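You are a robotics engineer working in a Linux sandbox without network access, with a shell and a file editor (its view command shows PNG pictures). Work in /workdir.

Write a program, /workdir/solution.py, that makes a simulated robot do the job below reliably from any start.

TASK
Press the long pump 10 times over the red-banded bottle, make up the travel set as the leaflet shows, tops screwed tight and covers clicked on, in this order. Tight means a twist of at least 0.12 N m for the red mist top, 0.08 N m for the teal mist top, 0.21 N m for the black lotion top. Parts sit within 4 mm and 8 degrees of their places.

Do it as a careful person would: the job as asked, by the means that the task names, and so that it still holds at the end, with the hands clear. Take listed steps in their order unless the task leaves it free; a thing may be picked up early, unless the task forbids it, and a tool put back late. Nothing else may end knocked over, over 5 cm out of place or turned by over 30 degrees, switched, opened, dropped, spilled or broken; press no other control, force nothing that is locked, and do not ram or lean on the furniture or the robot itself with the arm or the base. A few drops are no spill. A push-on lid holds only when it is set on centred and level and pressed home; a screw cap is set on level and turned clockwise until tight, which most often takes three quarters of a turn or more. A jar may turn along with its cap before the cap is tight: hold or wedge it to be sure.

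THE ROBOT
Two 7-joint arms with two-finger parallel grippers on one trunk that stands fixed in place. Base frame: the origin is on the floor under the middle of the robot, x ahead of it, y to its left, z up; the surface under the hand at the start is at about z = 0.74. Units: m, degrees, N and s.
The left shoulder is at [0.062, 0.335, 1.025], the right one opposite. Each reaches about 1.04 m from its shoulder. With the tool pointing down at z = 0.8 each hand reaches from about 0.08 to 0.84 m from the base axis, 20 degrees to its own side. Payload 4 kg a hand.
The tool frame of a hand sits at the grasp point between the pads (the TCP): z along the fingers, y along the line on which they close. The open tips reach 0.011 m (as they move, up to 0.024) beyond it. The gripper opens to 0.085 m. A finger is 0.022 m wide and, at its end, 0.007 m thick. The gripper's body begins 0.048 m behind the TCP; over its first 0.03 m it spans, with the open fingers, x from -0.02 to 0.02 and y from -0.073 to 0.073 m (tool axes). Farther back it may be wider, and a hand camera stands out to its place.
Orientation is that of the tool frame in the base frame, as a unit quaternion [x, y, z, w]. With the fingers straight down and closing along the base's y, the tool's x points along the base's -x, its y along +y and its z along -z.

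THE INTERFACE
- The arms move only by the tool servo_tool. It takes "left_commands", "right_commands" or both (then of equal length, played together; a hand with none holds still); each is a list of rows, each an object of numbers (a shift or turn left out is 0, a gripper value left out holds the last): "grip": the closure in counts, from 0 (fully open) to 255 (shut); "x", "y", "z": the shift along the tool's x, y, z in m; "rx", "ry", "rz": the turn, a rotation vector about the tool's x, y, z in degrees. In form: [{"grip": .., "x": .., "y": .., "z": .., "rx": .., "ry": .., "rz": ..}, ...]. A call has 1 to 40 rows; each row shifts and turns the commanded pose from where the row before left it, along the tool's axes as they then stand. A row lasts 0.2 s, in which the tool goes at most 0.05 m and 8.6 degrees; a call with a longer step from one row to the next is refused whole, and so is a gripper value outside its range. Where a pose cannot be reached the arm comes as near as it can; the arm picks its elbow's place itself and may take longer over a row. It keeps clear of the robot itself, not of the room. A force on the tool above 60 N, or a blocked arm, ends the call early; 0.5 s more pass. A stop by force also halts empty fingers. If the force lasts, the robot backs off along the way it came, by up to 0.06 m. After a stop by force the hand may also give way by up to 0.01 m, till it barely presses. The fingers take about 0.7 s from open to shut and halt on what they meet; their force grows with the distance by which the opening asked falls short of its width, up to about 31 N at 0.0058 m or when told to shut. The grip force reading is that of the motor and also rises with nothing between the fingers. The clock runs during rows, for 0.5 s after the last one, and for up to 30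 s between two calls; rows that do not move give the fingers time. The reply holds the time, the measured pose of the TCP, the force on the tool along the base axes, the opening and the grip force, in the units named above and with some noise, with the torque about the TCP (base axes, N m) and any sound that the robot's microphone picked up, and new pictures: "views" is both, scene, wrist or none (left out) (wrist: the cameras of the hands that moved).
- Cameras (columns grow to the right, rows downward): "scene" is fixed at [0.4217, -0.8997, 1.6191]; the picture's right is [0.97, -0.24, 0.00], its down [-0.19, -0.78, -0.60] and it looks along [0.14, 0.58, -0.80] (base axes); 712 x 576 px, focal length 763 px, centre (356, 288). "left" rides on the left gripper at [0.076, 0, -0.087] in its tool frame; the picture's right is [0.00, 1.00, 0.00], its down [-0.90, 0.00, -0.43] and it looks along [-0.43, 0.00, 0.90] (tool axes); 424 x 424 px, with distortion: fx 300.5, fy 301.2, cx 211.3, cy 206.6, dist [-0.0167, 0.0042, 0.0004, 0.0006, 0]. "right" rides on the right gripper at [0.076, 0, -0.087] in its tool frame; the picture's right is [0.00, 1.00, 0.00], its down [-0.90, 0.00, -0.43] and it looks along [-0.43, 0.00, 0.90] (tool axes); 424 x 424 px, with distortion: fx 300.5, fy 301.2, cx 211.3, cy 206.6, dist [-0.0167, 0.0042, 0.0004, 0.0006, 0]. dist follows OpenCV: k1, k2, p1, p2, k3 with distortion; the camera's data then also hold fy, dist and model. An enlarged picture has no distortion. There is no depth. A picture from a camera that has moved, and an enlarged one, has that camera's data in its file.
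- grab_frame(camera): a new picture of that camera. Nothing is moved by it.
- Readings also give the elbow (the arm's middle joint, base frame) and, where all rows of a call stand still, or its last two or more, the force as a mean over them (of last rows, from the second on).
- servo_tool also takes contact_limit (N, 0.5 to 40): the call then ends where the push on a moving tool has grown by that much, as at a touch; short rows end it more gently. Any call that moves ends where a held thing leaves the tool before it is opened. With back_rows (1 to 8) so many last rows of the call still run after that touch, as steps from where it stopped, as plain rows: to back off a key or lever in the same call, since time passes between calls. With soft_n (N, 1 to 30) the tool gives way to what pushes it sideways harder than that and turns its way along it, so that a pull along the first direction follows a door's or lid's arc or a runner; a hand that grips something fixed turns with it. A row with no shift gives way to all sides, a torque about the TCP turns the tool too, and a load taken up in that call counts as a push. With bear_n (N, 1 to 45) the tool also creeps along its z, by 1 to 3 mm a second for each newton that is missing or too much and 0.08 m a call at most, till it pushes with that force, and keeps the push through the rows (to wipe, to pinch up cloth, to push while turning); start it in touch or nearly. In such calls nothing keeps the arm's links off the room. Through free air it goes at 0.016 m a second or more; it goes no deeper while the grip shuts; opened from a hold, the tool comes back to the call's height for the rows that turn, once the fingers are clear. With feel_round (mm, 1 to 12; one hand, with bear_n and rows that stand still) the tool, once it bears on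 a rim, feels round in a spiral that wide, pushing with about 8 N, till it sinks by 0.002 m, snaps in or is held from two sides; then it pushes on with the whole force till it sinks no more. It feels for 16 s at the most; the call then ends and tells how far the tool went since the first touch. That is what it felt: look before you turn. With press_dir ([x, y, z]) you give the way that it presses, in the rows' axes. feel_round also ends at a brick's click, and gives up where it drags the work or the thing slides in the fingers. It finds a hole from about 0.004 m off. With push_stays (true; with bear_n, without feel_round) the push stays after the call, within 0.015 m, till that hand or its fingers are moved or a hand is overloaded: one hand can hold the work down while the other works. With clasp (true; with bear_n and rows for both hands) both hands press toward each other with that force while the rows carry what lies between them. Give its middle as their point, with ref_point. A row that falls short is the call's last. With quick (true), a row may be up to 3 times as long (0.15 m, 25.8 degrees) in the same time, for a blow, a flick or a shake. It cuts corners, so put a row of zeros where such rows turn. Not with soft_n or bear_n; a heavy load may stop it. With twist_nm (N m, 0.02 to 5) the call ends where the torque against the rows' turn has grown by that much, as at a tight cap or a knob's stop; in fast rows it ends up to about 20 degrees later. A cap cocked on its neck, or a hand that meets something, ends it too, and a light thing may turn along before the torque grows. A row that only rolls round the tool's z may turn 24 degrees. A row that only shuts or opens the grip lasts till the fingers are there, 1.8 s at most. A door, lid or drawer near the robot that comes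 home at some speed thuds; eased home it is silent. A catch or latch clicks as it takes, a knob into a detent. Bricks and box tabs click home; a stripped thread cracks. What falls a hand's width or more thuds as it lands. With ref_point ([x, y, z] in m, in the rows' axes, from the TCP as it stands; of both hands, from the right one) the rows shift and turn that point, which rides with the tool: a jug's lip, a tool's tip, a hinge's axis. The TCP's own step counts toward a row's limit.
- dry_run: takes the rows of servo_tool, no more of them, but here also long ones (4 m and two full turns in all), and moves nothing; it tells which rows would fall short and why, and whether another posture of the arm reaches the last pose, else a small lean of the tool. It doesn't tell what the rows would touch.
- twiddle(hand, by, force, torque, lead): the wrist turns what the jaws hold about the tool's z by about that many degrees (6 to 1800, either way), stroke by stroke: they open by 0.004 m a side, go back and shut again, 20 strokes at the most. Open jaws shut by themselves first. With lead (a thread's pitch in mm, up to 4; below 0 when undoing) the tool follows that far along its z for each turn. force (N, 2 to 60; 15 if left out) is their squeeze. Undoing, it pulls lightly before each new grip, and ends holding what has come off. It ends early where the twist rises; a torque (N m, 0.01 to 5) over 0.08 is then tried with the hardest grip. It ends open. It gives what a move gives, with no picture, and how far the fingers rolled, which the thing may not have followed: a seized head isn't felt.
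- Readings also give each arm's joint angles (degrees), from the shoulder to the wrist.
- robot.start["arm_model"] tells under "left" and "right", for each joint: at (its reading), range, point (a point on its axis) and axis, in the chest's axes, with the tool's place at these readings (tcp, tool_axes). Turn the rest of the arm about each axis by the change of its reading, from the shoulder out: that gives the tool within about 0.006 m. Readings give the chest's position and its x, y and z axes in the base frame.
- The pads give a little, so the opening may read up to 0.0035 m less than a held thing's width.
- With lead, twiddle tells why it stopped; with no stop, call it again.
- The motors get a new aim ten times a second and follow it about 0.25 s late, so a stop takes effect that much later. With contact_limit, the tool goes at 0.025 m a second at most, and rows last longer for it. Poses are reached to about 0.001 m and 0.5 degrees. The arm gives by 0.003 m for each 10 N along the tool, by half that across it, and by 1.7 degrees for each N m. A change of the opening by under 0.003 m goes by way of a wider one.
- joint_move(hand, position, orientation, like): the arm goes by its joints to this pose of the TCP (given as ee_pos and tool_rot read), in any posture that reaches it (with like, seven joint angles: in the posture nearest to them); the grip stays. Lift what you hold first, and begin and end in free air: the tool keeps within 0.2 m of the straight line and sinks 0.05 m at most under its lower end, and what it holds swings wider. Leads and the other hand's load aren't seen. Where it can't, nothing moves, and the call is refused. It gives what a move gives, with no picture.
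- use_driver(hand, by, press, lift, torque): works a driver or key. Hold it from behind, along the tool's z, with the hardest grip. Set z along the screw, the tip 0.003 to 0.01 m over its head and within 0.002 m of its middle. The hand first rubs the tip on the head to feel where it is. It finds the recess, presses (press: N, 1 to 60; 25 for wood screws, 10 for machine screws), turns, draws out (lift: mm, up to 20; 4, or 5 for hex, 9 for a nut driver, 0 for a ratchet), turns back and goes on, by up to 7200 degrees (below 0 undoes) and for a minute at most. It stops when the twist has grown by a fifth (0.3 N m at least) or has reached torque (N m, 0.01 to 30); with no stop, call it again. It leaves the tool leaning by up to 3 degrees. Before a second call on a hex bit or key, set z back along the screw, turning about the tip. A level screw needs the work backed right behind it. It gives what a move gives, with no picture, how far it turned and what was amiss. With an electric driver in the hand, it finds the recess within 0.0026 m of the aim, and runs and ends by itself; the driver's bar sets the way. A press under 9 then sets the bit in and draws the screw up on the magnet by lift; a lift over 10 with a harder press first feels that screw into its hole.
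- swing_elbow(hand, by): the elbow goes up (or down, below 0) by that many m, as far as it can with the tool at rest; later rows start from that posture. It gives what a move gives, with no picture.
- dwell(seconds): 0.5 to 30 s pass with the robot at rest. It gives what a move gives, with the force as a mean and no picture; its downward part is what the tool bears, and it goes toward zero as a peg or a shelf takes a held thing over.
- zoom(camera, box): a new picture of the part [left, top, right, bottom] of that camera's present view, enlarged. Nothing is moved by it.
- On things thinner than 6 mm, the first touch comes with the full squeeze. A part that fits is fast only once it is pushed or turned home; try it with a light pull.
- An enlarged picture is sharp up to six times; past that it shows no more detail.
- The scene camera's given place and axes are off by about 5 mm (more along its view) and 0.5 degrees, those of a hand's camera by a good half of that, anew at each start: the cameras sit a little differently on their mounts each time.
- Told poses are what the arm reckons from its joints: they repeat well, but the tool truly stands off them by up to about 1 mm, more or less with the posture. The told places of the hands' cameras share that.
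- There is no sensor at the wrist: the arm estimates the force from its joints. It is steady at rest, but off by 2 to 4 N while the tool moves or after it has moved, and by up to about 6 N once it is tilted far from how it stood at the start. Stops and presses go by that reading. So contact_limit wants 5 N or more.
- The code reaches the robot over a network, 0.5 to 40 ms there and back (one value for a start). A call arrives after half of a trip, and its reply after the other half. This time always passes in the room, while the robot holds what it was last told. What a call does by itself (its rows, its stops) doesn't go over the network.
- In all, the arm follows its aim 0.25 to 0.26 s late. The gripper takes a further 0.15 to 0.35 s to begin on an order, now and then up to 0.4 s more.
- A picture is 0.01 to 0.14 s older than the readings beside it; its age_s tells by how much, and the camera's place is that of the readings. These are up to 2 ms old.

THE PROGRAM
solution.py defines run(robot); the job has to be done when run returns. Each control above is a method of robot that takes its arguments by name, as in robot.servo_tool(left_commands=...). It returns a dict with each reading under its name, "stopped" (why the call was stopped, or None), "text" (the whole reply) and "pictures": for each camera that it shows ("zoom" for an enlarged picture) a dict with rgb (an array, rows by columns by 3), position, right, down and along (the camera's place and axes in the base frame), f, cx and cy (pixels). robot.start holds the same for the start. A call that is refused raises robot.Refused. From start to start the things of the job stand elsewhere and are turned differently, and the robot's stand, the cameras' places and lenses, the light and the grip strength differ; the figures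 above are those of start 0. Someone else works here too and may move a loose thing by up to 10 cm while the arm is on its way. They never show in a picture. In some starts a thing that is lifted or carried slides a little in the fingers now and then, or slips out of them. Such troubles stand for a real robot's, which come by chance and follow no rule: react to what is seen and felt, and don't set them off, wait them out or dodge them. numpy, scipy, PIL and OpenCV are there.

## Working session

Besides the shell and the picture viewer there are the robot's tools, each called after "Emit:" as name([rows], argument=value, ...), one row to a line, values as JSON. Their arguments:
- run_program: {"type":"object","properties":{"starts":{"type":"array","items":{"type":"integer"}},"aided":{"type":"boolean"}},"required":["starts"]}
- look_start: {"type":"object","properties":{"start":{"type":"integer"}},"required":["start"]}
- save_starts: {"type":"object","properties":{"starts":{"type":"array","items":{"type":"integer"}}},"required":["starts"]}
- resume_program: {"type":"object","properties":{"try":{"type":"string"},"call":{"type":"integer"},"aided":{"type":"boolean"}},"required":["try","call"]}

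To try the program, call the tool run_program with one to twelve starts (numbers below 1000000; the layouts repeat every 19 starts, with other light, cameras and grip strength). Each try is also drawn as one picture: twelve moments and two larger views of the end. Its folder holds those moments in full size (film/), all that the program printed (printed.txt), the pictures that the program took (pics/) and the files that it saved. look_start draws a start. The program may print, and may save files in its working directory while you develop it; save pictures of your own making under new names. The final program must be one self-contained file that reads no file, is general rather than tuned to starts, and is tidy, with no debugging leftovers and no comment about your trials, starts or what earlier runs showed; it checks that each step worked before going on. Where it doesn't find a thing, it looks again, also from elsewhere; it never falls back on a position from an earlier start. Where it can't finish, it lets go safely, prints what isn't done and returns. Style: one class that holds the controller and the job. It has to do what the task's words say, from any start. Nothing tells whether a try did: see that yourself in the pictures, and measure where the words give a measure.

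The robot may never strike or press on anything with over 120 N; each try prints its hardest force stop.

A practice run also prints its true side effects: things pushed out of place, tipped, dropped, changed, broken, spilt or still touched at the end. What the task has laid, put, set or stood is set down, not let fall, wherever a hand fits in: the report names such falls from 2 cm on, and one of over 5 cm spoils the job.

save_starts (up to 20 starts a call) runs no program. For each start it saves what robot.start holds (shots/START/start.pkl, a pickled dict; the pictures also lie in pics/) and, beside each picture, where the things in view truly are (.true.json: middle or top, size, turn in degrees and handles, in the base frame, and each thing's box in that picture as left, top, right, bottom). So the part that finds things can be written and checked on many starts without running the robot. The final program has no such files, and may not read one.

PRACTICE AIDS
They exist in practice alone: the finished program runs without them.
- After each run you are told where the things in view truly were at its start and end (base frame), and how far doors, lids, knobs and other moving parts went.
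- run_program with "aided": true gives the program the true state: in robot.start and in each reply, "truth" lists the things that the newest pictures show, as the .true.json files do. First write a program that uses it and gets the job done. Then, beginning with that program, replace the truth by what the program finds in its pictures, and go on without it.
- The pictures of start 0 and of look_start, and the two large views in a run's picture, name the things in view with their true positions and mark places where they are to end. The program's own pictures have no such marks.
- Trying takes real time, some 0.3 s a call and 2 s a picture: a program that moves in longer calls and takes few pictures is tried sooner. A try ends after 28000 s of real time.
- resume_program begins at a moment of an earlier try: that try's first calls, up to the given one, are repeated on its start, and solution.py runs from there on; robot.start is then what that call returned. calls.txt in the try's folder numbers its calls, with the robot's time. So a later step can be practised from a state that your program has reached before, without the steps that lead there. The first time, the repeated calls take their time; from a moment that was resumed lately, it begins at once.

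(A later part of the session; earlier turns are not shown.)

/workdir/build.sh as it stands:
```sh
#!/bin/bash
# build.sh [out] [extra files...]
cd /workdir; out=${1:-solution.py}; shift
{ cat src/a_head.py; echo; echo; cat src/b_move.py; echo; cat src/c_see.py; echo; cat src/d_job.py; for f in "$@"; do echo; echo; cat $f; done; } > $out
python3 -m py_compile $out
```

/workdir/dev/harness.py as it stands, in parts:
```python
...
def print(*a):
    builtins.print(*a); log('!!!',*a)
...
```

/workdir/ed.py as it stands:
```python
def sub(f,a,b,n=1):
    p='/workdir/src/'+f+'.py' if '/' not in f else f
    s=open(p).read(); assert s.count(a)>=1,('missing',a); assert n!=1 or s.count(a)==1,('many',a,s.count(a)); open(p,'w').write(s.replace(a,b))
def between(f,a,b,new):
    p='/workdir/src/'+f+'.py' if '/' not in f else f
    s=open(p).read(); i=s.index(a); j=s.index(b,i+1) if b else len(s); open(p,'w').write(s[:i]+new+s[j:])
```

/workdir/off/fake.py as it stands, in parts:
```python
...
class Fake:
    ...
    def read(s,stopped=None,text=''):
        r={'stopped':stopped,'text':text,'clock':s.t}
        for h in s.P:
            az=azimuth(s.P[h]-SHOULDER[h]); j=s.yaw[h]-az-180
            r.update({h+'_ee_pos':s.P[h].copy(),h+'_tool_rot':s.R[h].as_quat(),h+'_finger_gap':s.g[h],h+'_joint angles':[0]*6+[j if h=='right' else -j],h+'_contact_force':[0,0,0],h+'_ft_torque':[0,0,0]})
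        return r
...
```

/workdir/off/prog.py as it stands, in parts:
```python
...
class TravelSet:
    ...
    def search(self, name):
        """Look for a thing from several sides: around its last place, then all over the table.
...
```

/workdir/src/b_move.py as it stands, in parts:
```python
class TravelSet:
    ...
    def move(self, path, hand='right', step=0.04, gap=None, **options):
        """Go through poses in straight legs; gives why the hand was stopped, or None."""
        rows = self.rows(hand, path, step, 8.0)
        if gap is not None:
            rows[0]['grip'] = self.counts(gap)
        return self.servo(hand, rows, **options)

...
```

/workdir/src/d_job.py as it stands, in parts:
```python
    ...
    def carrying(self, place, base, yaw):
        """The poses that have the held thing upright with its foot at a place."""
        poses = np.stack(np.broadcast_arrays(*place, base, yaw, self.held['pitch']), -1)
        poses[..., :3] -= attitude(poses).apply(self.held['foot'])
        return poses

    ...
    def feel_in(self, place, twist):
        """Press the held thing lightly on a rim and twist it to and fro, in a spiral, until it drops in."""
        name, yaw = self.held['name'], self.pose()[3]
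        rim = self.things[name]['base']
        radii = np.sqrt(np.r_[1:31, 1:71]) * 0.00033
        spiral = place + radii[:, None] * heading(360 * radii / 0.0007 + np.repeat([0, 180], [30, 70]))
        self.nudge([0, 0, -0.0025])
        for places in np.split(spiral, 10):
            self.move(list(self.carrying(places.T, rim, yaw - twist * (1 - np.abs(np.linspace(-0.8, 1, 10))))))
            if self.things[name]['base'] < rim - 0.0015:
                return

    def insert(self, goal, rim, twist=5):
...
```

```bash
cd /workdir; python3 - <<'E'
import glob,re
for f in sorted(glob.glob('runs/02[1-4]_start*/log.txt')):
    L=open(f).read().split('\n'); title=''
    for i,l in enumerate(L):
        if l.startswith('== '): title=' '.join(l.split()[2:-4])
        m=re.search(r'felt in (\d+)',l)
        if m and 'hands clear' not in ''.join(L[i:i+8]):
            n=int(m[1]); calls=[c for c in L[:i] if c.startswith('  #')][-(n+2):]+[c for c in L[i:i+5] if c.startswith('  #')][:1]
            z=[float(re.search(r'\[\s*\S+\s+\S+\s+([\d.]+)\s*\]',c)[1]) for c in calls]; F=[re.search(r'F \[\S+ \S+ (\S+)\]',c)[1] for c in calls]
            print(f[5:16],title[-14:],'n',n,'dz',[round(1000*(a-z[0]),1) for a in z[1:4]],'last',round(1000*(z[-2]-z[0]),1),'then',round(1000*(z[-1]-z[0]),1),'F',F[:3])
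E
```

```text
021_start10 on the red top n 10 dz [-2.6, 0.0, 0.0] last 0.1 then 0.0 F ['2.6', '2.3', '2.5']
021_start11 on the red top n 1 dz [-0.1, -2.3, -6.0] last -2.3 then -6.0 F ['2.0', '7.0', '1.4']
021_start11  the black top n 1 dz [-0.1, -1.9, -6.3] last -1.9 then -6.3 F ['3.1', '5.8', '0.9']
021_start2/ on the red top n 3 dz [-0.2, -0.1, 0.1] last -2.3 then -6.3 F ['1.5', '7.2', '1.7']
021_start3/ n the teal top n 1 dz [-0.1, -2.4, -6.4] last -2.4 then -6.4 F ['-0.7', '3.2', '-0.8']
021_start3/  the black top n 1 dz [-0.1, -2.9, -6.6] last -2.9 then -6.6 F ['0.6', '4.6', '0.6']
021_start4/ on the red top n 1 dz [-0.2, -1.9, -6.4] last -1.9 then -6.4 F ['1.0', '4.8', '1.8']
021_start6/ the red bottle n 10 dz [-2.3, 0.8, -0.7] last 0.5 then 0.4 F ['0.1', '1.7', '2.0']
021_start6/ the red bottle n 3 dz [-0.1, 0.1, -0.4] last -2.4 then -19.8 F ['1.5', '6.4', '6.3']
021_start6/ on the red top n 1 dz [-0.1, -2.1, -6.5] last -2.1 then -6.5 F ['1.7', '5.7', '0.7']
021_start6/  the black top n 10 dz [-2.9, 0.4, -0.4] last 0.0 then -0.1 F ['1.1', '1.2', '0.6']
021_start8/ on the red top n 1 dz [-0.1, -2.5, -6.6] last -2.5 then -6.6 F ['0.6', '2.8', '-1.6']
021_start9/ on the red top n 10 dz [-2.9, 0.0, 0.3] last 0.1 then -0.1 F ['-0.6', '0.8', '-0.8']
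023_start10 the black top n 1 dz [-0.1, -2.6, -6.7] last -2.6 then -6.7 F ['1.6', '5.7', '0.6']
024_start12 the teal top n 3 dz [-0.1, -0.1, -0.2] last -2.2 then -6.5 F ['1.5', '5.7', '5.6']
024_start12 the black top n 1 dz [-0.1, -2.7, -6.5] last -2.7 then -6.5 F ['1.0', '5.2', '-0.5']
024_start13 the black top n 1 dz [-0.2, -3.1, -6.5] last -3.1 then -6.5 F ['3.4', '7.4', '1.0']
024_start14 the teal cover n 10 dz [-2.3, 0.0, 0.0] last 0.7 then -6.1 F ['-0.3', '-0.3', '1.1']
024_start15 the red bottle n 1 dz [-0.1, -2.6, -20.2] last -2.6 then -20.2 F ['4.0', '8.5', '1.6']
024_start17 the black top n 1 dz [-0.1, -2.4, -6.4] last -2.4 then -6.4 F ['-1.2', '2.2', '0.2']
024_start18 e black bottle n 10 dz [-2.3, -0.3, 0.8] last 0.0 then -19.2 F ['-1.5', '-1.3', '-1.7']
024_start18 the teal top n 1 dz [-0.1, -3.1, -6.5] last -3.1 then -6.5 F ['1.7', '5.3', '-1.0']
024_start20 the red top n 1 dz [-0.2, -3.1, -6.6] last -3.1 then -6.6 F ['0.3', '5.9', '-0.6']
024_start20 the black top n 1 dz [-0.1, -2.6, -6.2] last -2.6 then -6.2 F ['0.1', '5.5', '-0.3']
024_start25 the red top n 1 dz [-0.2, -2.8, -6.2] last -2.8 then -6.2 F ['1.7', '6.1', '0.9']
024_start25 the black top n 2 dz [-0.2, -0.2, -2.4] last -2.4 then -6.7 F ['1.4', '7.5', '4.1']
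024_start28 the red top n 10 dz [-3.6, 0.7, 0.4] last 0.1 then 0.0 F ['0.5', '-1.5', '1.3']
```

```bash
cd /workdir; python3 - <<'E'
from ed import *
sub('d_job',"""            self.move(list(self.carrying(places.T, rim, yaw - twist * (1 - np.abs(np.linspace(-0.8, 1, 10))))))
            if self.things[name]['base'] < rim - 0.0015:
                return
""","""            height = self.things[name]['base']
            if height < rim - 0.0015:
                return
            self.move(list(self.carrying(places.T, height, yaw - twist * (1 - np.abs(np.linspace(-0.8, 1, 10))))))
""")
E
grep -h "!!!" runs/0{19,20,21,22,23,24}_start*/log.txt | grep -v "hands clear" | sort | uniq -c | sort -rn | cut -c1-110 | head -30
python3 - <<'E'
import glob,re,numpy as np
for f in sorted(glob.glob('/workdir/runs/02[1-4]_start*/log.txt')):
    L=open(f).read().split('\n'); title=''
    for i,l in enumerate(L):
        if l.startswith('== '): title=' '.join(l.split()[2:-4])
        m=re.match(r'\s+~ (?!IN HAND)(.*?) (\[.*?\]) -> (\[.*?\])',l)
        if m:
            a,b=np.array(eval(m[2])),np.array(eval(m[3]))
            if np.linalg.norm(a-b)>0.012 and abs(a[2]-b[2])<0.002 and '24_start28' not in f: print(f[14:25],title,'|',m[1],round(1000*np.linalg.norm(a-b)),L[i-1][:28])
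E
```

```text
     18 !!! turning the lotion spout: the spout of the lotion top does not stay in line
     18 !!! tightening the red top: the red top does not get tight
     18 !!! The travel set is made up.
      6 !!! turning the lotion spout: the right hand has no clear way
      6 !!! turning the lotion spout: the fingers met something on their way to the black top
      6 !!! looking over the table: the right hand fell short: None
      5 !!! tightening the black top: the fingers met something on their way to the black top
      3 !!! Not done: turning the lotion spout, the red cover, the teal cover, the jar
      3 !!! Not done: tightening the red top, setting on the teal top, tightening the teal top, setting on the
      2 !!! the red top: the left hand missed the bottle
      2 !!! the red bottle: the red bottle slipped out of the fingers
      2 !!! the red bottle: the red bottle has been moved
      2 !!! setting on the red top: the red top did not go in
      1 !!! tightening the black top: the black top slipped out of the fingers
      1 !!! the red top: the red top met something on its way down
      1 !!! the red top: the red top is not on its thread
      1 !!! the red top: the red top did not go in
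      1 !!! the red top: the left hand fell short: None
      1 !!! the red cover: the red cover slipped out of the fingers
      1 !!! the red cover: the red cover has been moved
      1 !!! the red bottle: the red bottle did not go in
      1 !!! the black top: the spout of the lotion top does not show
      1 !!! the black top: the fingers met something on their way to the black top
      1 !!! setting on the black top: the black top did not go in
      1 !!! placing the caddy: the caddy has been moved
      1 !!! filling the red bottle: the red bottle slipped out of the fingers
      1 !!! filling the red bottle: the red bottle has been moved
      1 !!! Not done: tightening the black top, taking the left hand away, turning the lotion spout, the red c
      1 !!! Not done: the red top, the teal top, the black top, taking the left hand away, turning the lotion 
      1 !!! Not done: looking over the table, filling the red bottle, placing the caddy, the red bottle, the t
021_start11 placing the caddy | bamboo caddy 62   #92 147.2 r1 views=wrist [
021_start4/ tightening the black top | red-banded bottle 14   #434 646.6 l7 conta=7 [ 0.
021_start4/ tightening the black top | red mist top 14       ~ black-banded bottle grep: runs/022_start*/log.txt: No such file or directory
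```

```bash
cd /workdir; export PYTHONPATH=$PYTHONPATH:off OMP_NUM_THREADS=1; python3 off/dbg.py 2 2>&1 | grep -v "^   rb" | cut -c1-200; ./build.sh solution.py dev/harness.py
```

```text
2
/workdir/runs/021_start2 pump 1.5 red bottle 1.3 teal bottle 1.1 black bottle 1.8 jar 2.1 red cover 2.0 teal cover 2.1 red top 1.0 teal top 0.7 black top 1.7 caddy 1.7 True
    tight: filling the red bottle 76 room 4.4 pose 75 [  0.671  -0.502   0.826 300.     50.   ] ball [-0.008 -0.019  0.02   0.004] vs pump strain 0.00
    tight: the red bottle 55 room 4.4 pose 0 [  0.671  -0.502   0.826 300.     50.   ] ball [-0.008 -0.019  0.02   0.004] vs pump strain 0.00
The travel set is made up.
   sim 584 s, 345 calls, 49 pics, cpu 12
```

Emit:
run_program(starts=[38,47,49,50,51,52,53,54,55,56], aided=true)

```text
start 38: the program ran to its end; ended at 1014 s after 694 calls; force stops 0; side effects: none; picture: runs/027_start38/film.png
truly, at the start (base frame, m): long pump middle [0.697, -0.552, 0.94], slid to -0.0 (shut 0.0, open 0.02); red-banded bottle middle [0.561, -0.416, 0.785], turned 106.0 degrees; bamboo caddy middle [0.522, -0.209, 0.755], turned -113.0 degrees; teal-banded bottle middle [0.558, -0.612, 0.785], turned -61.0 degrees; black-banded bottle middle [0.49, -0.431, 0.785], turned 143.0 degrees; balm jar middle [0.697, -0.321, 0.762], turned -174.0 degrees; red mist top middle [0.75, -0.197, 0.794], turned 175.0 degrees; red cover middle [0.631, -0.186, 0.754], turned -5.0 degrees; teal mist top middle [0.746, -0.245, 0.794], turned 175.0 degrees; teal cover middle [0.657, -0.123, 0.754], turned -5.0 degrees; black lotion top middle [0.755, -0.149, 0.793], turned 175.0 degrees
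truly, at the end (base frame, m): long pump middle [0.698, -0.552, 0.94], slid to -0.0 (shut 0.0, open 0.02); red-banded bottle middle [0.398, -0.316, 0.791], turned 129.0 degrees; bamboo caddy middle [0.465, -0.281, 0.755], turned 29.0 degrees; teal-banded bottle middle [0.442, -0.292, 0.791], turned -73.0 degrees; black-banded bottle middle [0.483, -0.27, 0.791], turned -63.0 degrees; balm jar middle [0.529, -0.244, 0.768], turned 66.0 degrees; red mist top middle [0.398, -0.316, 0.799], turned -23.0 degrees; red cover middle [0.398, -0.316, 0.853], turned -6.0 degrees; teal mist top middle [0.442, -0.292, 0.799], turned -16.0 degrees; teal cover middle [0.442, -0.292, 0.853], turned -7.0 degrees; black lotion top middle [0.483, -0.27, 0.798], turned 31.0 degrees; teal mist button middle [0.442, -0.292, 0.857], slid to -0.0 (shut 0.0, open 0.005); black lotion pump middle [0.488, -0.267, 0.857], slid to -0.0 (shut 0.0, open 0.006); red mist button middle [0.398, -0.316, 0.857], slid to -0.0 (shut 0.0, open 0.005); arcade stick case middle [0.655, 0.225, 0.787], turned -90.0 degrees; red arcade button middle [0.57, 0.035, 0.754], turned 0.0 degrees
truly, parts that move: long pump slides from 0 (shut) to 20 (open) mm: -0 at the start, -0 to 20 on the way, -0 at the end; teal mist button slides from 0 (shut) to 5 (open) mm: -0 at the start, -0 to -0 on the way, -0 at the end; red mist button slides from 0 (shut) to 5 (open) mm: -0 at the start, -0 to -0 on the way, -0 at the end; black lotion pump slides from 0 (shut) to 6 (open) mm: -0 at the start, -0 to -0 on the way, -0 at the end
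the jar: the jar did not go in
the jar: the caddy has been moved
the jar: the jar did not go in
the jar: the caddy has been moved
The travel set is made up.

start 47: the program ran to its end; ended at 743 s after 498 calls; force stops 0; side effects: none; picture: runs/027_start47/film.png
truly, at the start (base frame, m): long pump middle [0.682, -0.54, 0.94], slid to -0.0 (shut 0.0, open 0.02); red-banded bottle middle [0.669, -0.656, 0.785], turned 36.0 degrees; bamboo caddy middle [0.695, -0.35, 0.755], turned -3.0 degrees; teal-banded bottle middle [0.565, -0.487, 0.785], turned -168.0 degrees; black-banded bottle middle [0.524, -0.407, 0.785], turned 89.0 degrees; balm jar middle [0.478, -0.558, 0.762], turned 89.0 degrees; red mist top middle [0.677, -0.188, 0.794], turned -169.0 degrees; red cover middle [0.559, -0.212, 0.754], turned 11.0 degrees; teal mist top middle [0.686, -0.235, 0.794], turned -169.0 degrees; teal cover middle [0.566, -0.144, 0.754], turned 11.0 degrees; black lotion top middle [0.667, -0.141, 0.793], turned -169.0 degrees; long-spouted pump top middle [0.691, -0.551, 0.829], turned -143.0 degrees; round sanitiser bottle middle [0.691, -0.551, 0.819], turned -143.0 degrees; teal mist button middle [0.686, -0.235, 0.851], slid to -0.0 (shut 0.0, open 0.005)
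truly, at the end (base frame, m): long pump middle [0.683, -0.54, 0.94], slid to -0.0 (shut 0.0, open 0.02); red-banded bottle middle [0.364, -0.376, 0.791], turned -16.0 degrees; bamboo caddy middle [0.428, -0.34, 0.755], turned 30.0 degrees; teal-banded bottle middle [0.406, -0.353, 0.791], turned -177.0 degrees; black-banded bottle middle [0.445, -0.329, 0.791], turned 71.0 degrees; balm jar middle [0.492, -0.303, 0.768], turned 89.0 degrees; red mist top middle [0.364, -0.376, 0.799], turned -40.0 degrees; red cover middle [0.364, -0.376, 0.853], turned 11.0 degrees; teal mist top middle [0.406, -0.353, 0.799], turned 7.0 degrees; teal cover middle [0.406, -0.353, 0.853], turned 11.0 degrees; black lotion top middle [0.445, -0.329, 0.798], turned 31.0 degrees; teal mist button middle [0.406, -0.353, 0.857], slid to -0.0 (shut 0.0, open 0.005); black lotion pump middle [0.45, -0.327, 0.857], slid to -0.0 (shut 0.0, open 0.006); red mist button middle [0.364, -0.376, 0.857], slid to -0.0 (shut 0.0, open 0.005); arcade stick case middle [0.655, 0.225, 0.787], turned -90.0 degrees; red arcade button middle [0.57, 0.035, 0.754], turned 0.0 degrees
truly, parts that move: long pump slides from 0 (shut) to 20 (open) mm: -0 at the start, -0 to 20 on the way, -0 at the end; teal mist button slides from 0 (shut) to 5 (open) mm: -0 at the start, -0 to -0 on the way, -0 at the end; red mist button slides from 0 (shut) to 5 (open) mm: -0 at the start, -0 to -0 on the way, -0 at the end; black lotion pump slides from 0 (shut) to 6 (open) mm: -0 at the start, -0 to -0 on the way, -0 at the end
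The travel set is made up.

start 49: the program ran to its end; ended at 570 s after 427 calls; force stops 0; side effects: none; picture: runs/027_start49/film.png
truly, at the start (base frame, m): long pump middle [0.751, -0.557, 0.94], slid to -0.0 (shut 0.0, open 0.02); red-banded bottle middle [0.613, -0.443, 0.785], turned 20.0 degrees; bamboo caddy middle [0.452, -0.343, 0.755], turned 160.0 degrees; teal-banded bottle middle [0.535, -0.582, 0.785], turned 11.0 degrees; black-banded bottle middle [0.789, -0.373, 0.785], turned 62.0 degrees; balm jar middle [0.512, -0.113, 0.762], turned 0.0 degrees; red mist top middle [0.721, -0.197, 0.794], turned 177.0 degrees; red cover middle [0.601, -0.19, 0.754], turned -3.0 degrees; teal mist top middle [0.718, -0.244, 0.794], turned 177.0 degrees; teal cover middle [0.625, -0.126, 0.754], turned -3.0 degrees; black lotion top middle [0.724, -0.149, 0.793], turned 177.0 degrees; blue arcade button middle [0.57, -0.025, 0.754], turned 0.0 degrees; black lotion pump middle [0.718, -0.148, 0.851], slid to -0.0 (shut 0.0, open 0.006); red arcade button middle [0.57, 0.035, 0.754], turned 0.0 degrees; red mist button middle [0.721, -0.197, 0.851], slid to -0.0 (shut 0.0, open 0.005); yellow arcade button middle [0.63, -0.025, 0.754], turned 0.0 degrees
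truly, at the end (base frame, m): long pump middle [0.752, -0.557, 0.94], slid to -0.0 (shut 0.0, open 0.02); red-banded bottle middle [0.386, -0.397, 0.791], turned 21.0 degrees; bamboo caddy middle [0.45, -0.36, 0.755], turned 30.0 degrees; balm jar middle [0.512, -0.113, 0.762], turned 0.0 degrees; red mist top middle [0.583, -0.127, 0.752], turned 3.0 degrees; red cover middle [0.602, -0.19, 0.754], turned -3.0 degrees; teal cover middle [0.625, -0.126, 0.754], turned -3.0 degrees; black lotion top middle [0.724, -0.149, 0.793], turned 177.0 degrees; red arcade button middle [0.57, 0.035, 0.754], turned 0.0 degrees; blue arcade button middle [0.57, -0.025, 0.754], turned 0.0 degrees; red arcade button middle [0.63, 0.035, 0.754], turned 0.0 degrees; long-spouted pump top middle [0.751, -0.572, 0.829], turned 179.0 degrees; yellow arcade button middle [0.63, -0.025, 0.754], turned 0.0 degrees; red mist button middle [0.586, -0.185, 0.752], slid to -0.0 (shut 0.0, open 0.005); blue arcade button middle [0.69, 0.035, 0.754], turned 0.0 degrees; green arcade button middle [0.69, -0.025, 0.754], turned 0.0 degrees
truly, parts that move: long pump slides from 0 (shut) to 20 (open) mm: -0 at the start, -0 to 20 on the way, -0 at the end; black lotion pump slides from 0 (shut) to 6 (open) mm: -0 at the start, -0 to -0 on the way, -0 at the end; red mist button slides from 0 (shut) to 5 (open) mm: -0 at the start, -0 to -0 on the way, -0 at the end; teal mist button slides from 0 (shut) to 5 (open) mm: -0 at the start, -0 to -0 on the way, -0 at the end
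placing the caddy: the caddy slipped out of the fingers
placing the caddy: the caddy has been moved
the red top: the red top slipped out of the fingers
the red top: the red top is not to be found
the red top: the red top is not to be found
the red top: the red top is not to be found
the red top: the red top is not to be found
the red top: the red top is not to be found
Not done: the red top, the teal top, the black top, taking the left hand away, turning the lotion spout, the red cover, the teal cover, the jar, checking the set

start 50: the program ran to its end; ended at 756 s after 497 calls; force stops 0; side effects: none; picture: runs/027_start50/film.png
truly, at the start (base frame, m): long pump middle [0.689, -0.576, 0.94], slid to -0.0 (shut 0.0, open 0.02); red-banded bottle middle [0.442, -0.252, 0.785], turned 25.0 degrees; bamboo caddy middle [0.514, -0.576, 0.755], turned -177.0 degrees; teal-banded bottle middle [0.645, -0.479, 0.785], turned -132.0 degrees; black-banded bottle middle [0.389, -0.424, 0.785], turned 120.0 degrees; balm jar middle [0.505, -0.35, 0.762], turned 136.0 degrees; red mist top middle [0.63, -0.237, 0.794], turned 175.0 degrees; red cover middle [0.51, -0.226, 0.754], turned -5.0 degrees; teal mist top middle [0.625, -0.284, 0.794], turned 175.0 degrees; teal cover middle [0.536, -0.163, 0.754], turned -5.0 degrees; black lotion top middle [0.634, -0.189, 0.793], turned 175.0 degrees; long-spouted pump top middle [0.693, -0.589, 0.829], turned -163.0 degrees; round sanitiser bottle middle [0.693, -0.589, 0.819], turned -163.0 degrees; teal mist button middle [0.625, -0.284, 0.851], slid to -0.0 (shut 0.0, open 0.005); red mist button middle [0.63, -0.237, 0.851], slid to -0.0 (shut 0.0, open 0.005)
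truly, at the end (base frame, m): long pump middle [0.69, -0.576, 0.94], slid to -0.0 (shut 0.0, open 0.02); red-banded bottle middle [0.335, -0.551, 0.791], turned -57.0 degrees; bamboo caddy middle [0.405, -0.524, 0.755], turned 22.0 degrees; teal-banded bottle middle [0.38, -0.533, 0.791], turned -176.0 degrees; black-banded bottle middle [0.425, -0.516, 0.791], turned 93.0 degrees; balm jar middle [0.474, -0.496, 0.768], turned 136.0 degrees; red mist top middle [0.335, -0.551, 0.799], turned -55.0 degrees; red cover middle [0.335, -0.551, 0.853], turned -6.0 degrees; teal mist top middle [0.38, -0.533, 0.799], turned -4.0 degrees; teal cover middle [0.38, -0.533, 0.853], turned -5.0 degrees; black lotion top middle [0.425, -0.516, 0.798], turned 21.0 degrees; teal mist button middle [0.38, -0.533, 0.857], slid to -0.0 (shut 0.0, open 0.005); black lotion pump middle [0.43, -0.514, 0.857], slid to -0.0 (shut 0.0, open 0.006); red mist button middle [0.335, -0.551, 0.857], slid to -0.0 (shut 0.0, open 0.005); arcade stick case middle [0.605, 0.175, 0.787], turned -90.0 degrees; long-spouted pump top middle [0.694, -0.589, 0.829], turned -163.0 degrees
truly, parts that move: long pump slides from 0 (shut) to 20 (open) mm: -0 at the start, -0 to 20 on the way, -0 at the end; teal mist button slides from 0 (shut) to 5 (open) mm: -0 at the start, -0 to -0 on the way, -0 at the end; red mist button slides from 0 (shut) to 5 (open) mm: -0 at the start, -0 to -0 on the way, -0 at the end; black lotion pump slides from 0 (shut) to 6 (open) mm: -0 at the start, -0 to -0 on the way, -0 at the end
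The travel set is made up.

start 51: the program ran to its end; ended at 740 s after 489 calls; force stops 0; side effects: none; picture: runs/027_start51/film.png
truly, at the start (base frame, m): long pump middle [0.633, -0.622, 0.94], slid to -0.0 (shut 0.0, open 0.02); red-banded bottle middle [0.555, -0.488, 0.785], turned -154.0 degrees; bamboo caddy middle [0.359, -0.437, 0.755], turned -48.0 degrees; teal-banded bottle middle [0.572, -0.313, 0.785], turned 136.0 degrees; black-banded bottle middle [0.629, -0.392, 0.785], turned 15.0 degrees; balm jar middle [0.622, -0.482, 0.762], turned 53.0 degrees; red mist top middle [0.644, -0.22, 0.794], turned -169.0 degrees; red cover middle [0.527, -0.243, 0.754], turned 11.0 degrees; teal mist top middle [0.654, -0.267, 0.794], turned -169.0 degrees; teal cover middle [0.534, -0.175, 0.754], turned 11.0 degrees; black lotion top middle [0.635, -0.173, 0.793], turned -169.0 degrees; black lotion pump middle [0.63, -0.174, 0.851], slid to -0.0 (shut 0.0, open 0.006); red mist button middle [0.644, -0.22, 0.851], slid to -0.0 (shut 0.0, open 0.005); blue arcade button middle [0.52, -0.075, 0.754], turned 0.0 degrees; red arcade button middle [0.52, -0.015, 0.754], turned 0.0 degrees; yellow arcade button middle [0.58, -0.075, 0.754], turned 0.0 degrees
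truly, at the end (base frame, m): long pump middle [0.634, -0.623, 0.94], slid to -0.0 (shut 0.0, open 0.02); red-banded bottle middle [0.303, -0.471, 0.791], turned -84.0 degrees; bamboo caddy middle [0.371, -0.443, 0.755], turned 23.0 degrees; teal-banded bottle middle [0.346, -0.454, 0.791], turned 144.0 degrees; black-banded bottle middle [0.392, -0.434, 0.791], turned -8.0 degrees; balm jar middle [0.438, -0.413, 0.768], turned 53.0 degrees; red mist top middle [0.303, -0.471, 0.799], turned -47.0 degrees; red cover middle [0.303, -0.471, 0.853], turned 12.0 degrees; teal mist top middle [0.346, -0.454, 0.799], turned 0.0 degrees; teal cover middle [0.346, -0.454, 0.853], turned 11.0 degrees; black lotion top middle [0.392, -0.434, 0.798], turned 23.0 degrees; teal mist button middle [0.346, -0.454, 0.857], slid to -0.0 (shut 0.0, open 0.005); black lotion pump middle [0.396, -0.432, 0.857], slid to -0.0 (shut 0.0, open 0.006); red mist button middle [0.303, -0.471, 0.857], slid to -0.0 (shut 0.0, open 0.005); arcade stick case middle [0.605, 0.175, 0.787], turned -90.0 degrees; red arcade button middle [0.52, -0.015, 0.754], turned 0.0 degrees
truly, parts that move: long pump slides from 0 (shut) to 20 (open) mm: -0 at the start, -0 to 20 on the way, -0 at the end; black lotion pump slides from 0 (shut) to 6 (open) mm: -0 at the start, -0 to -0 on the way, -0 at the end; red mist button slides from 0 (shut) to 5 (open) mm: -0 at the start, -0 to -0 on the way, -0 at the end; teal mist button slides from 0 (shut) to 5 (open) mm: -0 at the start, -0 to -0 on the way, -0 at the end
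The travel set is made up.

start 52: the program ran to its end; ended at 733 s after 488 calls; force stops 0; side effects: none; picture: runs/027_start52/film.png
truly, at the start (base frame, m): long pump middle [0.687, -0.676, 0.94], slid to -0.0 (shut 0.0, open 0.02); red-banded bottle middle [0.491, -0.744, 0.785], turned 4.0 degrees; bamboo caddy middle [0.561, -0.411, 0.755], turned 99.0 degrees; teal-banded bottle middle [0.443, -0.477, 0.785], turned -77.0 degrees; black-banded bottle middle [0.611, -0.577, 0.785], turned -85.0 degrees; balm jar middle [0.424, -0.403, 0.762], turned 169.0 degrees; red mist top middle [0.665, -0.271, 0.794], turned 180.0 degrees; red cover middle [0.545, -0.27, 0.754], turned 0.0 degrees; teal mist top middle [0.665, -0.319, 0.794], turned 180.0 degrees; teal cover middle [0.566, -0.205, 0.754], turned 0.0 degrees; black lotion top middle [0.666, -0.223, 0.793], turned 180.0 degrees; black lotion pump middle [0.66, -0.223, 0.851], slid to -0.0 (shut 0.0, open 0.006); red arcade button middle [0.52, -0.065, 0.754], turned 0.0 degrees; blue arcade button middle [0.52, -0.125, 0.754], turned 0.0 degrees; red arcade button middle [0.58, -0.065, 0.754], turned 0.0 degrees; yellow arcade button middle [0.58, -0.125, 0.754], turned 0.0 degrees
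truly, at the end (base frame, m): long pump middle [0.688, -0.676, 0.94], slid to -0.0 (shut 0.0, open 0.02); red-banded bottle middle [0.325, -0.274, 0.791], turned -1.0 degrees; bamboo caddy middle [0.392, -0.245, 0.755], turned 22.0 degrees; teal-banded bottle middle [0.368, -0.255, 0.791], turned -81.0 degrees; black-banded bottle middle [0.41, -0.236, 0.791], turned -169.0 degrees; balm jar middle [0.461, -0.217, 0.768], turned 168.0 degrees; red mist top middle [0.325, -0.274, 0.799], turned -54.0 degrees; red cover middle [0.325, -0.274, 0.853], turned 1.0 degrees; teal mist top middle [0.368, -0.255, 0.799], turned -12.0 degrees; teal cover middle [0.368, -0.255, 0.853], turned 0.0 degrees; black lotion top middle [0.41, -0.236, 0.798], turned 23.0 degrees; teal mist button middle [0.368, -0.255, 0.857], slid to -0.0 (shut 0.0, open 0.005); black lotion pump middle [0.415, -0.234, 0.857], slid to -0.0 (shut 0.0, open 0.006); red mist button middle [0.325, -0.274, 0.857], slid to -0.0 (shut 0.0, open 0.005); arcade stick case middle [0.605, 0.125, 0.787], turned -90.0 degrees; blue arcade button middle [0.52, -0.125, 0.754], turned 0.0 degrees
truly, parts that move: long pump slides from 0 (shut) to 20 (open) mm: -0 at the start, -0 to 20 on the way, -0 at the end; black lotion pump slides from 0 (shut) to 6 (open) mm: -0 at the start, -0 to -0 on the way, -0 at the end; teal mist button slides from 0 (shut) to 5 (open) mm: -0 at the start, -0 to -0 on the way, -0 at the end; red mist button slides from 0 (shut) to 5 (open) mm: -0 at the start, -0 to -0 on the way, -0 at the end
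the jar: the caddy has been moved
The travel set is made up.

start 53: the program ran to its end; ended at 261 s after 179 calls; force stops 0; side effects: none; picture: runs/027_start53/film.png
truly, at the start (base frame, m): long pump middle [0.741, -0.561, 0.94], slid to -0.0 (shut 0.0, open 0.02); red-banded bottle middle [0.673, -0.451, 0.785], turned 163.0 degrees; bamboo caddy middle [0.685, -0.357, 0.755], turned -168.0 degrees; teal-banded bottle middle [0.485, -0.525, 0.785], turned 63.0 degrees; black-banded bottle middle [0.491, -0.418, 0.785], turned -171.0 degrees; balm jar middle [0.439, -0.342, 0.762], turned -31.0 degrees; red mist top middle [0.629, -0.172, 0.794], turned -163.0 degrees; red cover middle [0.514, -0.208, 0.754], turned 17.0 degrees; teal mist top middle [0.643, -0.218, 0.794], turned -163.0 degrees; teal cover middle [0.514, -0.14, 0.754], turned 17.0 degrees; black lotion top middle [0.614, -0.126, 0.793], turned -163.0 degrees; black lotion pump middle [0.609, -0.128, 0.851], slid to -0.0 (shut 0.0, open 0.006); red mist button middle [0.629, -0.172, 0.851], slid to -0.0 (shut 0.0, open 0.005); teal mist button middle [0.643, -0.218, 0.851], slid to -0.0 (shut 0.0, open 0.005); blue arcade button middle [0.57, -0.025, 0.754], turned 0.0 degrees; red arcade button middle [0.57, 0.035, 0.754], turned 0.0 degrees
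truly, at the end (base frame, m): long pump middle [0.742, -0.562, 0.94], slid to -0.0 (shut 0.0, open 0.02); red-banded bottle middle [0.499, 0.027, 0.791], turned 163.0 degrees; bamboo caddy middle [0.43, -0.001, 0.755], turned -158.0 degrees; teal-banded bottle middle [0.455, 0.008, 0.791], turned 64.0 degrees; black-banded bottle middle [0.411, -0.009, 0.791], turned -172.0 degrees; balm jar middle [0.439, -0.342, 0.762], turned -31.0 degrees; red mist top middle [0.629, -0.172, 0.794], turned -163.0 degrees; red cover middle [0.514, -0.208, 0.754], turned 17.0 degrees; teal mist top middle [0.643, -0.218, 0.794], turned -163.0 degrees; teal cover middle [0.514, -0.14, 0.754], turned 17.0 degrees; black lotion top middle [0.614, -0.126, 0.793], turned -163.0 degrees; black lotion pump middle [0.609, -0.128, 0.851], slid to -0.0 (shut 0.0, open 0.006); blue arcade button middle [0.57, -0.025, 0.754], turned 0.0 degrees; red arcade button middle [0.57, 0.035, 0.754], turned 0.0 degrees; red mist button middle [0.629, -0.172, 0.851], slid to -0.0 (shut 0.0, open 0.005); yellow arcade button middle [0.63, -0.025, 0.754], turned 0.0 degrees
truly, parts that move: long pump slides from 0 (shut) to 20 (open) mm: -0 at the start, -0 to 20 on the way, -0 at the end; black lotion pump slides from 0 (shut) to 6 (open) mm: -0 at the start, -0 to -0 on the way, -0 at the end; red mist button slides from 0 (shut) to 5 (open) mm: -0 at the start, -0 to -0 on the way, -0 at the end; teal mist button slides from 0 (shut) to 5 (open) mm: -0 at the start, -0 to -0 on the way, -0 at the end
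bringing the left hand in: it found no way there; nothing moved
bringing the left hand in: it found no way there; nothing moved
bringing the left hand in: it found no way there; nothing moved
bringing the left hand in: it found no way there; nothing moved
bringing the left hand in: it found no way there; nothing moved
bringing the left hand in: it found no way there; nothing moved
Not done: bringing the left hand in, the red top, the teal top, the black top, taking the left hand away, turning the lotion spout, the red cover, the teal cover, the jar, checking the set

start 54: the program ran to its end; ended at 729 s after 491 calls; force stops 0; side effects: none; picture: runs/027_start54/film.png
truly, at the start (base frame, m): long pump middle [0.668, -0.506, 0.94], slid to -0.0 (shut 0.0, open 0.02); red-banded bottle middle [0.529, -0.569, 0.785], turned -90.0 degrees; bamboo caddy middle [0.48, -0.321, 0.755], turned -135.0 degrees; teal-banded bottle middle [0.643, -0.303, 0.785], turned -16.0 degrees; black-banded bottle middle [0.719, -0.399, 0.785], turned -169.0 degrees; balm jar middle [0.705, -0.309, 0.762], turned 162.0 degrees; red mist top middle [0.67, -0.165, 0.794], turned 180.0 degrees; red cover middle [0.55, -0.165, 0.754], turned 0.0 degrees; teal mist top middle [0.67, -0.213, 0.794], turned 180.0 degrees; teal cover middle [0.57, -0.1, 0.754], turned 0.0 degrees; black lotion top middle [0.67, -0.117, 0.793], turned 180.0 degrees; arcade stick case middle [0.605, 0.225, 0.787], turned -90.0 degrees
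truly, at the end (base frame, m): long pump middle [0.669, -0.506, 0.94], slid to -0.0 (shut 0.0, open 0.02); red-banded bottle middle [0.409, -0.424, 0.791], turned -118.0 degrees; bamboo caddy middle [0.472, -0.386, 0.755], turned 30.0 degrees; teal-banded bottle middle [0.448, -0.399, 0.791], turned -17.0 degrees; black-banded bottle middle [0.489, -0.374, 0.791], turned 117.0 degrees; balm jar middle [0.537, -0.349, 0.768], turned 112.0 degrees; red mist top middle [0.409, -0.424, 0.799], turned -38.0 degrees; red cover middle [0.409, -0.424, 0.853], turned -2.0 degrees; teal mist top middle [0.448, -0.399, 0.799], turned 0.0 degrees; teal cover middle [0.448, -0.399, 0.853], turned 0.0 degrees; black lotion top middle [0.489, -0.374, 0.798], turned 31.0 degrees; teal mist button middle [0.448, -0.399, 0.857], slid to -0.0 (shut 0.0, open 0.005); black lotion pump middle [0.494, -0.371, 0.857], slid to -0.0 (shut 0.0, open 0.006); red mist button middle [0.409, -0.424, 0.857], slid to -0.0 (shut 0.0, open 0.005); long-spouted pump top middle [0.675, -0.519, 0.829], turned -154.0 degrees; arcade stick case middle [0.605, 0.225, 0.787], turned -90.0 degrees
truly, parts that move: long pump slides from 0 (shut) to 20 (open) mm: -0 at the start, -0 to 20 on the way, -0 at the end; teal mist button slides from 0 (shut) to 5 (open) mm: -0 at the start, -0 to -0 on the way, -0 at the end; red mist button slides from 0 (shut) to 5 (open) mm: -0 at the start, -0 to -0 on the way, -0 at the end; black lotion pump slides from 0 (shut) to 6 (open) mm: -0 at the start, -0 to -0 on the way, -0 at the end
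the jar: the caddy has been moved
The travel set is made up.

start 55: the program ran to its end; ended at 735 s after 495 calls; force stops 0; side effects: none; picture: runs/027_start55/film.png
truly, at the start (base frame, m): long pump middle [0.739, -0.553, 0.94], slid to -0.0 (shut 0.0, open 0.02); red-banded bottle middle [0.611, -0.562, 0.785], turned 39.0 degrees; bamboo caddy middle [0.528, -0.332, 0.755], turned -112.0 degrees; teal-banded bottle middle [0.741, -0.266, 0.785], turned 1.0 degrees; black-banded bottle middle [0.566, -0.506, 0.785], turned -8.0 degrees; balm jar middle [0.664, -0.397, 0.762], turned -79.0 degrees; red mist top middle [0.678, -0.146, 0.794], turned -179.0 degrees; red cover middle [0.558, -0.148, 0.754], turned 1.0 degrees; teal mist top middle [0.679, -0.194, 0.794], turned -179.0 degrees; teal cover middle [0.577, -0.082, 0.754], turned 1.0 degrees; black lotion top middle [0.677, -0.098, 0.793], turned -179.0 degrees
truly, at the end (base frame, m): long pump middle [0.74, -0.553, 0.94], slid to -0.0 (shut 0.0, open 0.02); red-banded bottle middle [0.591, -0.297, 0.791], turned 19.0 degrees; bamboo caddy middle [0.531, -0.343, 0.755], turned -143.0 degrees; teal-banded bottle middle [0.552, -0.327, 0.791], turned -37.0 degrees; black-banded bottle middle [0.514, -0.358, 0.791], turned 146.0 degrees; balm jar middle [0.472, -0.389, 0.768], turned -79.0 degrees; red mist top middle [0.591, -0.297, 0.799], turned -30.0 degrees; red cover middle [0.591, -0.297, 0.853], turned -1.0 degrees; teal mist top middle [0.552, -0.327, 0.799], turned -6.0 degrees; teal cover middle [0.552, -0.327, 0.853], turned 1.0 degrees; black lotion top middle [0.514, -0.358, 0.798], turned -142.0 degrees; black lotion pump middle [0.51, -0.361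, 0.857], slid to -0.0 (shut 0.0, open 0.006); teal mist button middle [0.552, -0.327, 0.857], slid to -0.0 (shut 0.0, open 0.005); red mist button middle [0.591, -0.297, 0.857], slid to -0.0 (shut 0.0, open 0.005); arcade stick case middle [0.605, 0.225, 0.787], turned -90.0 degrees; red arcade button middle [0.52, 0.035, 0.754], turned 0.0 degrees
truly, parts that move: long pump slides from 0 (shut) to 20 (open) mm: -0 at the start, -0 to 20 on the way, -0 at the end; teal mist button slides from 0 (shut) to 5 (open) mm: -0 at the start, -0 to -0 on the way, -0 at the end; red mist button slides from 0 (shut) to 5 (open) mm: -0 at the start, -0 to -0 on the way, -0 at the end; black lotion pump slides from 0 (shut) to 6 (open) mm: -0 at the start, -0 to -0 on the way, -0 at the end
The travel set is made up.

start 56: the program ran to its end; ended at 867 s after 560 calls; force stops 0; side effects: none; picture: runs/027_start56/film.png
truly, at the start (base frame, m): long pump middle [0.693, -0.6, 0.94], slid to -0.0 (shut 0.0, open 0.02); red-banded bottle middle [0.621, -0.376, 0.785], turned -172.0 degrees; bamboo caddy middle [0.532, -0.426, 0.755], turned 89.0 degrees; teal-banded bottle middle [0.535, -0.617, 0.785], turned -58.0 degrees; black-banded bottle middle [0.719, -0.341, 0.785], turned -117.0 degrees; balm jar middle [0.674, -0.499, 0.762], turned -61.0 degrees; red mist top middle [0.652, -0.2, 0.794], turned 178.0 degrees; red cover middle [0.532, -0.196, 0.754], turned -2.0 degrees; teal mist top middle [0.65, -0.248, 0.794], turned 178.0 degrees; teal cover middle [0.554, -0.132, 0.754], turned -2.0 degrees; black lotion top middle [0.654, -0.152, 0.793], turned 178.0 degrees; black lotion pump middle [0.648, -0.152, 0.851], slid to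 -0.0 (shut 0.0, open 0.006); red mist button middle [0.652, -0.2, 0.851], slid to -0.0 (shut 0.0, open 0.005); blue arcade button middle [0.52, -0.075, 0.754], turned 0.0 degrees; red arcade button middle [0.52, -0.015, 0.754], turned 0.0 degrees; teal mist button middle [0.65, -0.248, 0.851], slid to -0.0 (shut 0.0, open 0.005)
truly, at the end (base frame, m): long pump middle [0.694, -0.6, 0.94], slid to -0.0 (shut 0.0, open 0.02); red-banded bottle middle [0.441, -0.477, 0.791], turned 150.0 degrees; bamboo caddy middle [0.506, -0.439, 0.755], turned 30.0 degrees; teal-banded bottle middle [0.482, -0.452, 0.791], turned -73.0 degrees; black-banded bottle middle [0.524, -0.428, 0.791], turned -134.0 degrees; balm jar middle [0.568, -0.402, 0.768], turned -73.0 degrees; red mist top middle [0.441, -0.477, 0.799], turned -37.0 degrees; red cover middle [0.441, -0.477, 0.853], turned -11.0 degrees; teal mist top middle [0.482, -0.452, 0.799], turned -19.0 degrees; teal cover middle [0.482, -0.452, 0.853], turned 18.0 degrees; black lotion top middle [0.524, -0.428, 0.798], turned 32.0 degrees; teal mist button middle [0.482, -0.452, 0.857], slid to -0.0 (shut 0.0, open 0.005); black lotion pump middle [0.528, -0.425, 0.857], slid to -0.0 (shut 0.0, open 0.006); red mist button middle [0.441, -0.477, 0.857], slid to -0.0 (shut 0.0, open 0.005); arcade stick case middle [0.605, 0.175, 0.787], turned -90.0 degrees; long-spouted pump top middle [0.703, -0.611, 0.829], turned -136.0 degrees
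truly, parts that move: long pump slides from 0 (shut) to 20 (open) mm: -0 at the start, -0 to 20 on the way, -0 at the end; black lotion pump slides from 0 (shut) to 6 (open) mm: -0 at the start, -0 to -0 on the way, -0 at the end; red mist button slides from 0 (shut) to 5 (open) mm: -0 at the start, -0 to -0 on the way, -0 at the end; teal mist button slides from 0 (shut) to 5 (open) mm: -0 at the start, -0 to -0 on the way, -0 at the end
The travel set is made up.
```

```bash
cd /workdir; cp sol_026.py solution.py; python3 -m py_compile solution.py; grep -n "work spot\|REFUSED" runs/027_start53/log.txt | cut -c1-160 | head -4; grep -n -B3 "REFUSED" runs/027_start53/log.txt | head -6 | cut -c1-170; grep -h "work spot" runs/02[147]_start*/log.txt | sed 's/.*array(//' | tr -d ' ' | sed 's/np.int64//g' | tr '\n' ' '; echo; grep -n -B9 -A2 "red top slipped" runs/027_start49/log.txt | cut -c1-175
```

```text
107:    work spot (array([0.43, 0.  ]), -158, -68)
204:  #172 joint_move REFUSED it found no way there; nothing moved
227:  #173 joint_move REFUSED it found no way there; nothing moved
250:  #174 joint_move REFUSED it found no way there; nothing moved
201-    released black bottle err [0.7 0.5] tilt 0 z [0.746, 0.837]/0.7456 yaw -172.0/-0 (age 0)
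202-   cpu 0.9
203-== 6 bringing the left hand in  call 171 clock 259.4
204:  #172 joint_move REFUSED it found no way there; nothing moved
--
224-   cpu 0.0
[0.47,-0.3]),30,-60) [0.49,-0.46]),-150,-60) [0.43,-0.3]),30,-60) [0.45,-0.36]),30,-60) [0.45,-0.32]),30,-60) [0.49,-0.46]),-150,-60) [0.59,-0.4]),-142,-52) [0.59,-0.38]),-142,-52) [0.47,-0.46]),30,-60) [0.45,-0.34]),30,-60) [0.51,-0.44]),-150,-60) [0.55,-0.34]),-142,-52) [0.43,-0.34]),30,-60) [0.41,-0.52]),22,-68) [0.37,-0.44]),22,-68) [0.39,-0.24]),22,-68) [0.43,-0.06]),14,-76) [0.47,-0.38]),30,-60) [0.53,-0.34]),-142,-52) [0.51,-0.42]),30,-60) [0.49,-0.46]),-150,-60) [0.49,-0.46]),-150,-60) [0.59,-0.38]),-142,-52) [0.45,-0.34]),30,-60) [0.43,-0.34]),30,-60) [0.47,-0.28]),30,-60) [0.43,-0.34]),30,-60) [0.45,-0.36]),30,-60) [0.45,-0.36]),30,-60) [0.45,-0.36]),30,-60) [0.41,-0.52]),22,-68) [0.37,-0.44]),22,-68) [0.39,-0.24]),22,-68) [0.43,0.]),-158,-68) [0.47,-0.38]),30,-60) [0.53,-0.34]),-142,-52) [0.51,-0.44]),30,-60) 
233-  #193 295.7 r1  [ 0.7208 -0.2003  0.8482] y250.0 p-10.0 F [-1.2, 0.8, -0.8] Tz -0.16 g 0.0357 j [3, 57, -11, 52, 0, 66, 62]  
234-  #194 296.4 r1  [ 0.7208 -0.2002  0.8482] y250.0 p-10.0 F [-1.1, 0.9, -0.6] Tz -0.17 g 0.0357 j [3, 57, -11, 52, 0, 66, 62]  
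235-  #195 297.1 r1  [ 0.7212 -0.199   0.8469] y250.0 p-10.0 F [-1.5, 0.8, -1.0] Tz -0.16 g 0.0357 j [3, 57, -11, 52, 0, 66, 62]  
236-  #196 298.2 r1  [ 0.7212 -0.199   0.847 ] y250.0 p-10.0 F [-1.5, 0.8, -1.0] Tz -0.19 g 0.0219 j [3, 57, -11, 52, 0, 66, 62]  
237-  #197 298.9 r1 views=wrist [ 0.7212 -0.199   0.847 ] y250.0 p-10.0 F [-1.4, 0.8, -0.9] Tz -0.18 g 0.0219 j [3, 57, -11, 52, 0, 66, 62]  
238-  #198 300.6 r6  [ 0.7206 -0.1997  0.9333] y250.0 p-10.0 F [-1.4, -0.4, -1.0] Tz -0.14 g 0.0219 j [3, 53, -11, 45, 0, 77, 60]  
239-  #200 303.8 r20  [ 0.4981 -0.3115  0.9832] y240.5 p-9.9 F [-2.1, -0.2, -1.2] Tz -0.2 g 0.0 j [-12, 18, -11, 98, -6, 60, 66] stopped in row 13 (right hand): the held thing
240-      ~ IN HAND red mist top [164.7 -20.8 209.7] [0.579, -0.127, 0.752] yaw 4.0 tilt 90
241-   cpu 0.6
242:!!! the red top: the red top slipped out of the fingers
243-== 7 the red top  call 200 clock 303.8
244-  #202 306.1 r7  [ 0.7159 -0.2103  0.9203] y250.1 p-9.9 F [-1.4, 0.9, -1.2] Tz -0.04 g 0.036 j [2, 53, -11, 48, 0, 75, 62]  
```

```bash
cd /workdir; for s in 38 52 54; do echo "--- $s"; awk '/^== 14/{f=1} /^== 15/{f=0} f' runs/027_start$s/log.txt | grep -v "^  #\|cpu" | cut -c1-150 | head -14; done
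```

```text
--- 38
== 14 the jar  call 552 clock 813.8
    spot True fit 0.76 jar err [-0.  -0.1] tilt 0 z [0.74, 0.783]/0.7411 yaw -174.0/0 (age 0)
    load jar err [ 0.2 -0.2] tilt 1 z [0.821, 0.865]/0.8222 yaw 146.0/-40 (age 0) slid 0.0 seen [-0.5 -1.   0.1]
    sight shift [ 9.1 -1. ] fit 0.31 [ 0.5357 -0.2442]
    lower left 0.0237 jar err [ 0.8 -0. ] tilt 1 z [0.77, 0.814]/0.7708 yaw 146.0/-40 (age 0)
    felt in 10
      ~ IN HAND balm jar [0.2 0.4 0.1] [0.533, -0.243, 0.79] yaw 146.0 tilt 5
    lower left 0.0221 jar err [ 0.3 -0.3] tilt 5 z [0.766, 0.814]/0.7692 yaw 146.0/-40 (age 0)
!!! the jar: the jar did not go in
== 14 the jar  call 585 clock 865.1
    load jar err [-0.3 -0.8] tilt 4 z [0.819, 0.866]/0.8214 yaw 145.0/-40 (age 0) slid 0.0 seen [-0.5 -1.   0.1]
      ~ IN HAND balm jar [ 0.6  0.5 -0.7] [0.457, -0.276, 0.931] yaw 101.0 tilt 24
    spot True fit 0.52 caddy err [-0.8  0.6] tilt 0 z [0.74, 0.77]/0.7411 yaw 29.0/29 (age 0)
!!! the jar: the caddy has been moved
--- 52
== 14 the jar  call 435 clock 657.7
    spot True fit 0.77 jar err [-0.7 -1. ] tilt 0 z [0.74, 0.783]/0.7407 yaw 169.0/0 (age 0)
    load jar err [-1.6  0.4] tilt 0 z [0.821, 0.864]/0.8218 yaw 168.0/0 (age 0) slid 0.0 seen [-0.4  1.   0.1]
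      ~ IN HAND balm jar [ 1.5 -0.7  0.3] [0.356, -0.295, 0.917] yaw 23.0 tilt 11
      ~ IN HAND balm jar [0.2 0.7 0.4] [0.4, -0.281, 0.924] yaw 74.0 tilt 0
      ~ IN HAND balm jar [-1.1  0.1  0.1] [0.377, -0.243, 0.929] yaw 142.0 tilt 19
    spot True fit 0.61 caddy err [ 1.  -0.5] tilt 0 z [0.74, 0.77]/0.7407 yaw 22.0/23 (age 0)
!!! the jar: the caddy has been moved
== 14 the jar  call 457 clock 685.4
      ~ IN HAND balm jar [ 0.2 -0.  -0.1] [0.453, -0.194, 0.842] yaw 168.0 tilt 1
    load jar err [-1.4  0. ] tilt 1 z [0.82, 0.864]/0.8214 yaw 168.0/0 (age 0) slid 0.0 seen [-0.4  1.   0.1]
      ~ IN HAND balm jar [ 0.7 -0.8 -0.3] [0.358, -0.296, 0.917] yaw 22.0 tilt 10
      ~ IN HAND balm jar [-0.3  0.2  0.5] [0.403, -0.282, 0.924] yaw 73.0 tilt 0
      ~ IN HAND balm jar [-0.7  0.8 -0.4] [0.378, -0.244, 0.929] yaw 142.0 tilt 20
--- 54
== 14 the jar  call 449 clock 668.9
    spot True fit 0.81 jar err [ 0.4 -1.4] tilt 0 z [0.74, 0.783]/0.7398 yaw 162.0/0 (age 0)
    load jar err [-1.2 -0.7] tilt 0 z [0.821, 0.865]/0.8214 yaw 122.0/-40 (age 0) slid 0.0 seen [-0.5  1.   0.1]
      ~ IN HAND balm jar [-0.2 -0.4  0.8] [0.42, -0.419, 0.916] yaw -65.0 tilt 10
      ~ IN HAND balm jar [0.2 0.3 0.1] [0.467, -0.422, 0.925] yaw -15.0 tilt 1
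      ~ IN HAND balm jar [ 0.1 -0.2 -0.1] [0.458, -0.378, 0.928] yaw 56.0 tilt 21
    spot True fit 0.72 caddy err [ 1.4 -0.3] tilt 0 z [0.74, 0.77]/0.7398 yaw 30.0/31 (age 0)
!!! the jar: the caddy has been moved
== 14 the jar  call 471 clock 696.6
      ~ IN HAND balm jar [0.8 0.8 0.1] [0.525, -0.328, 0.842] yaw 112.0 tilt 0
    load jar err [-1.2  0.1] tilt 0 z [0.821, 0.864]/0.8212 yaw 112.0/-50 (age 0) slid 0.0 seen [-0.5  1.   0.1]
    sight shift [-0.4 -0.2] fit 0.64 [ 0.5357 -0.3492]
    lower left 0.0002 jar err [-1.3 -0.3] tilt 0 z [0.746, 0.789]/0.7460 yaw 112.0/-50 (age 0)
    released jar err [-1.3 -0.2] tilt 0 z [0.746, 0.789]/0.7458 yaw 112.0/-50 (age 0)
```

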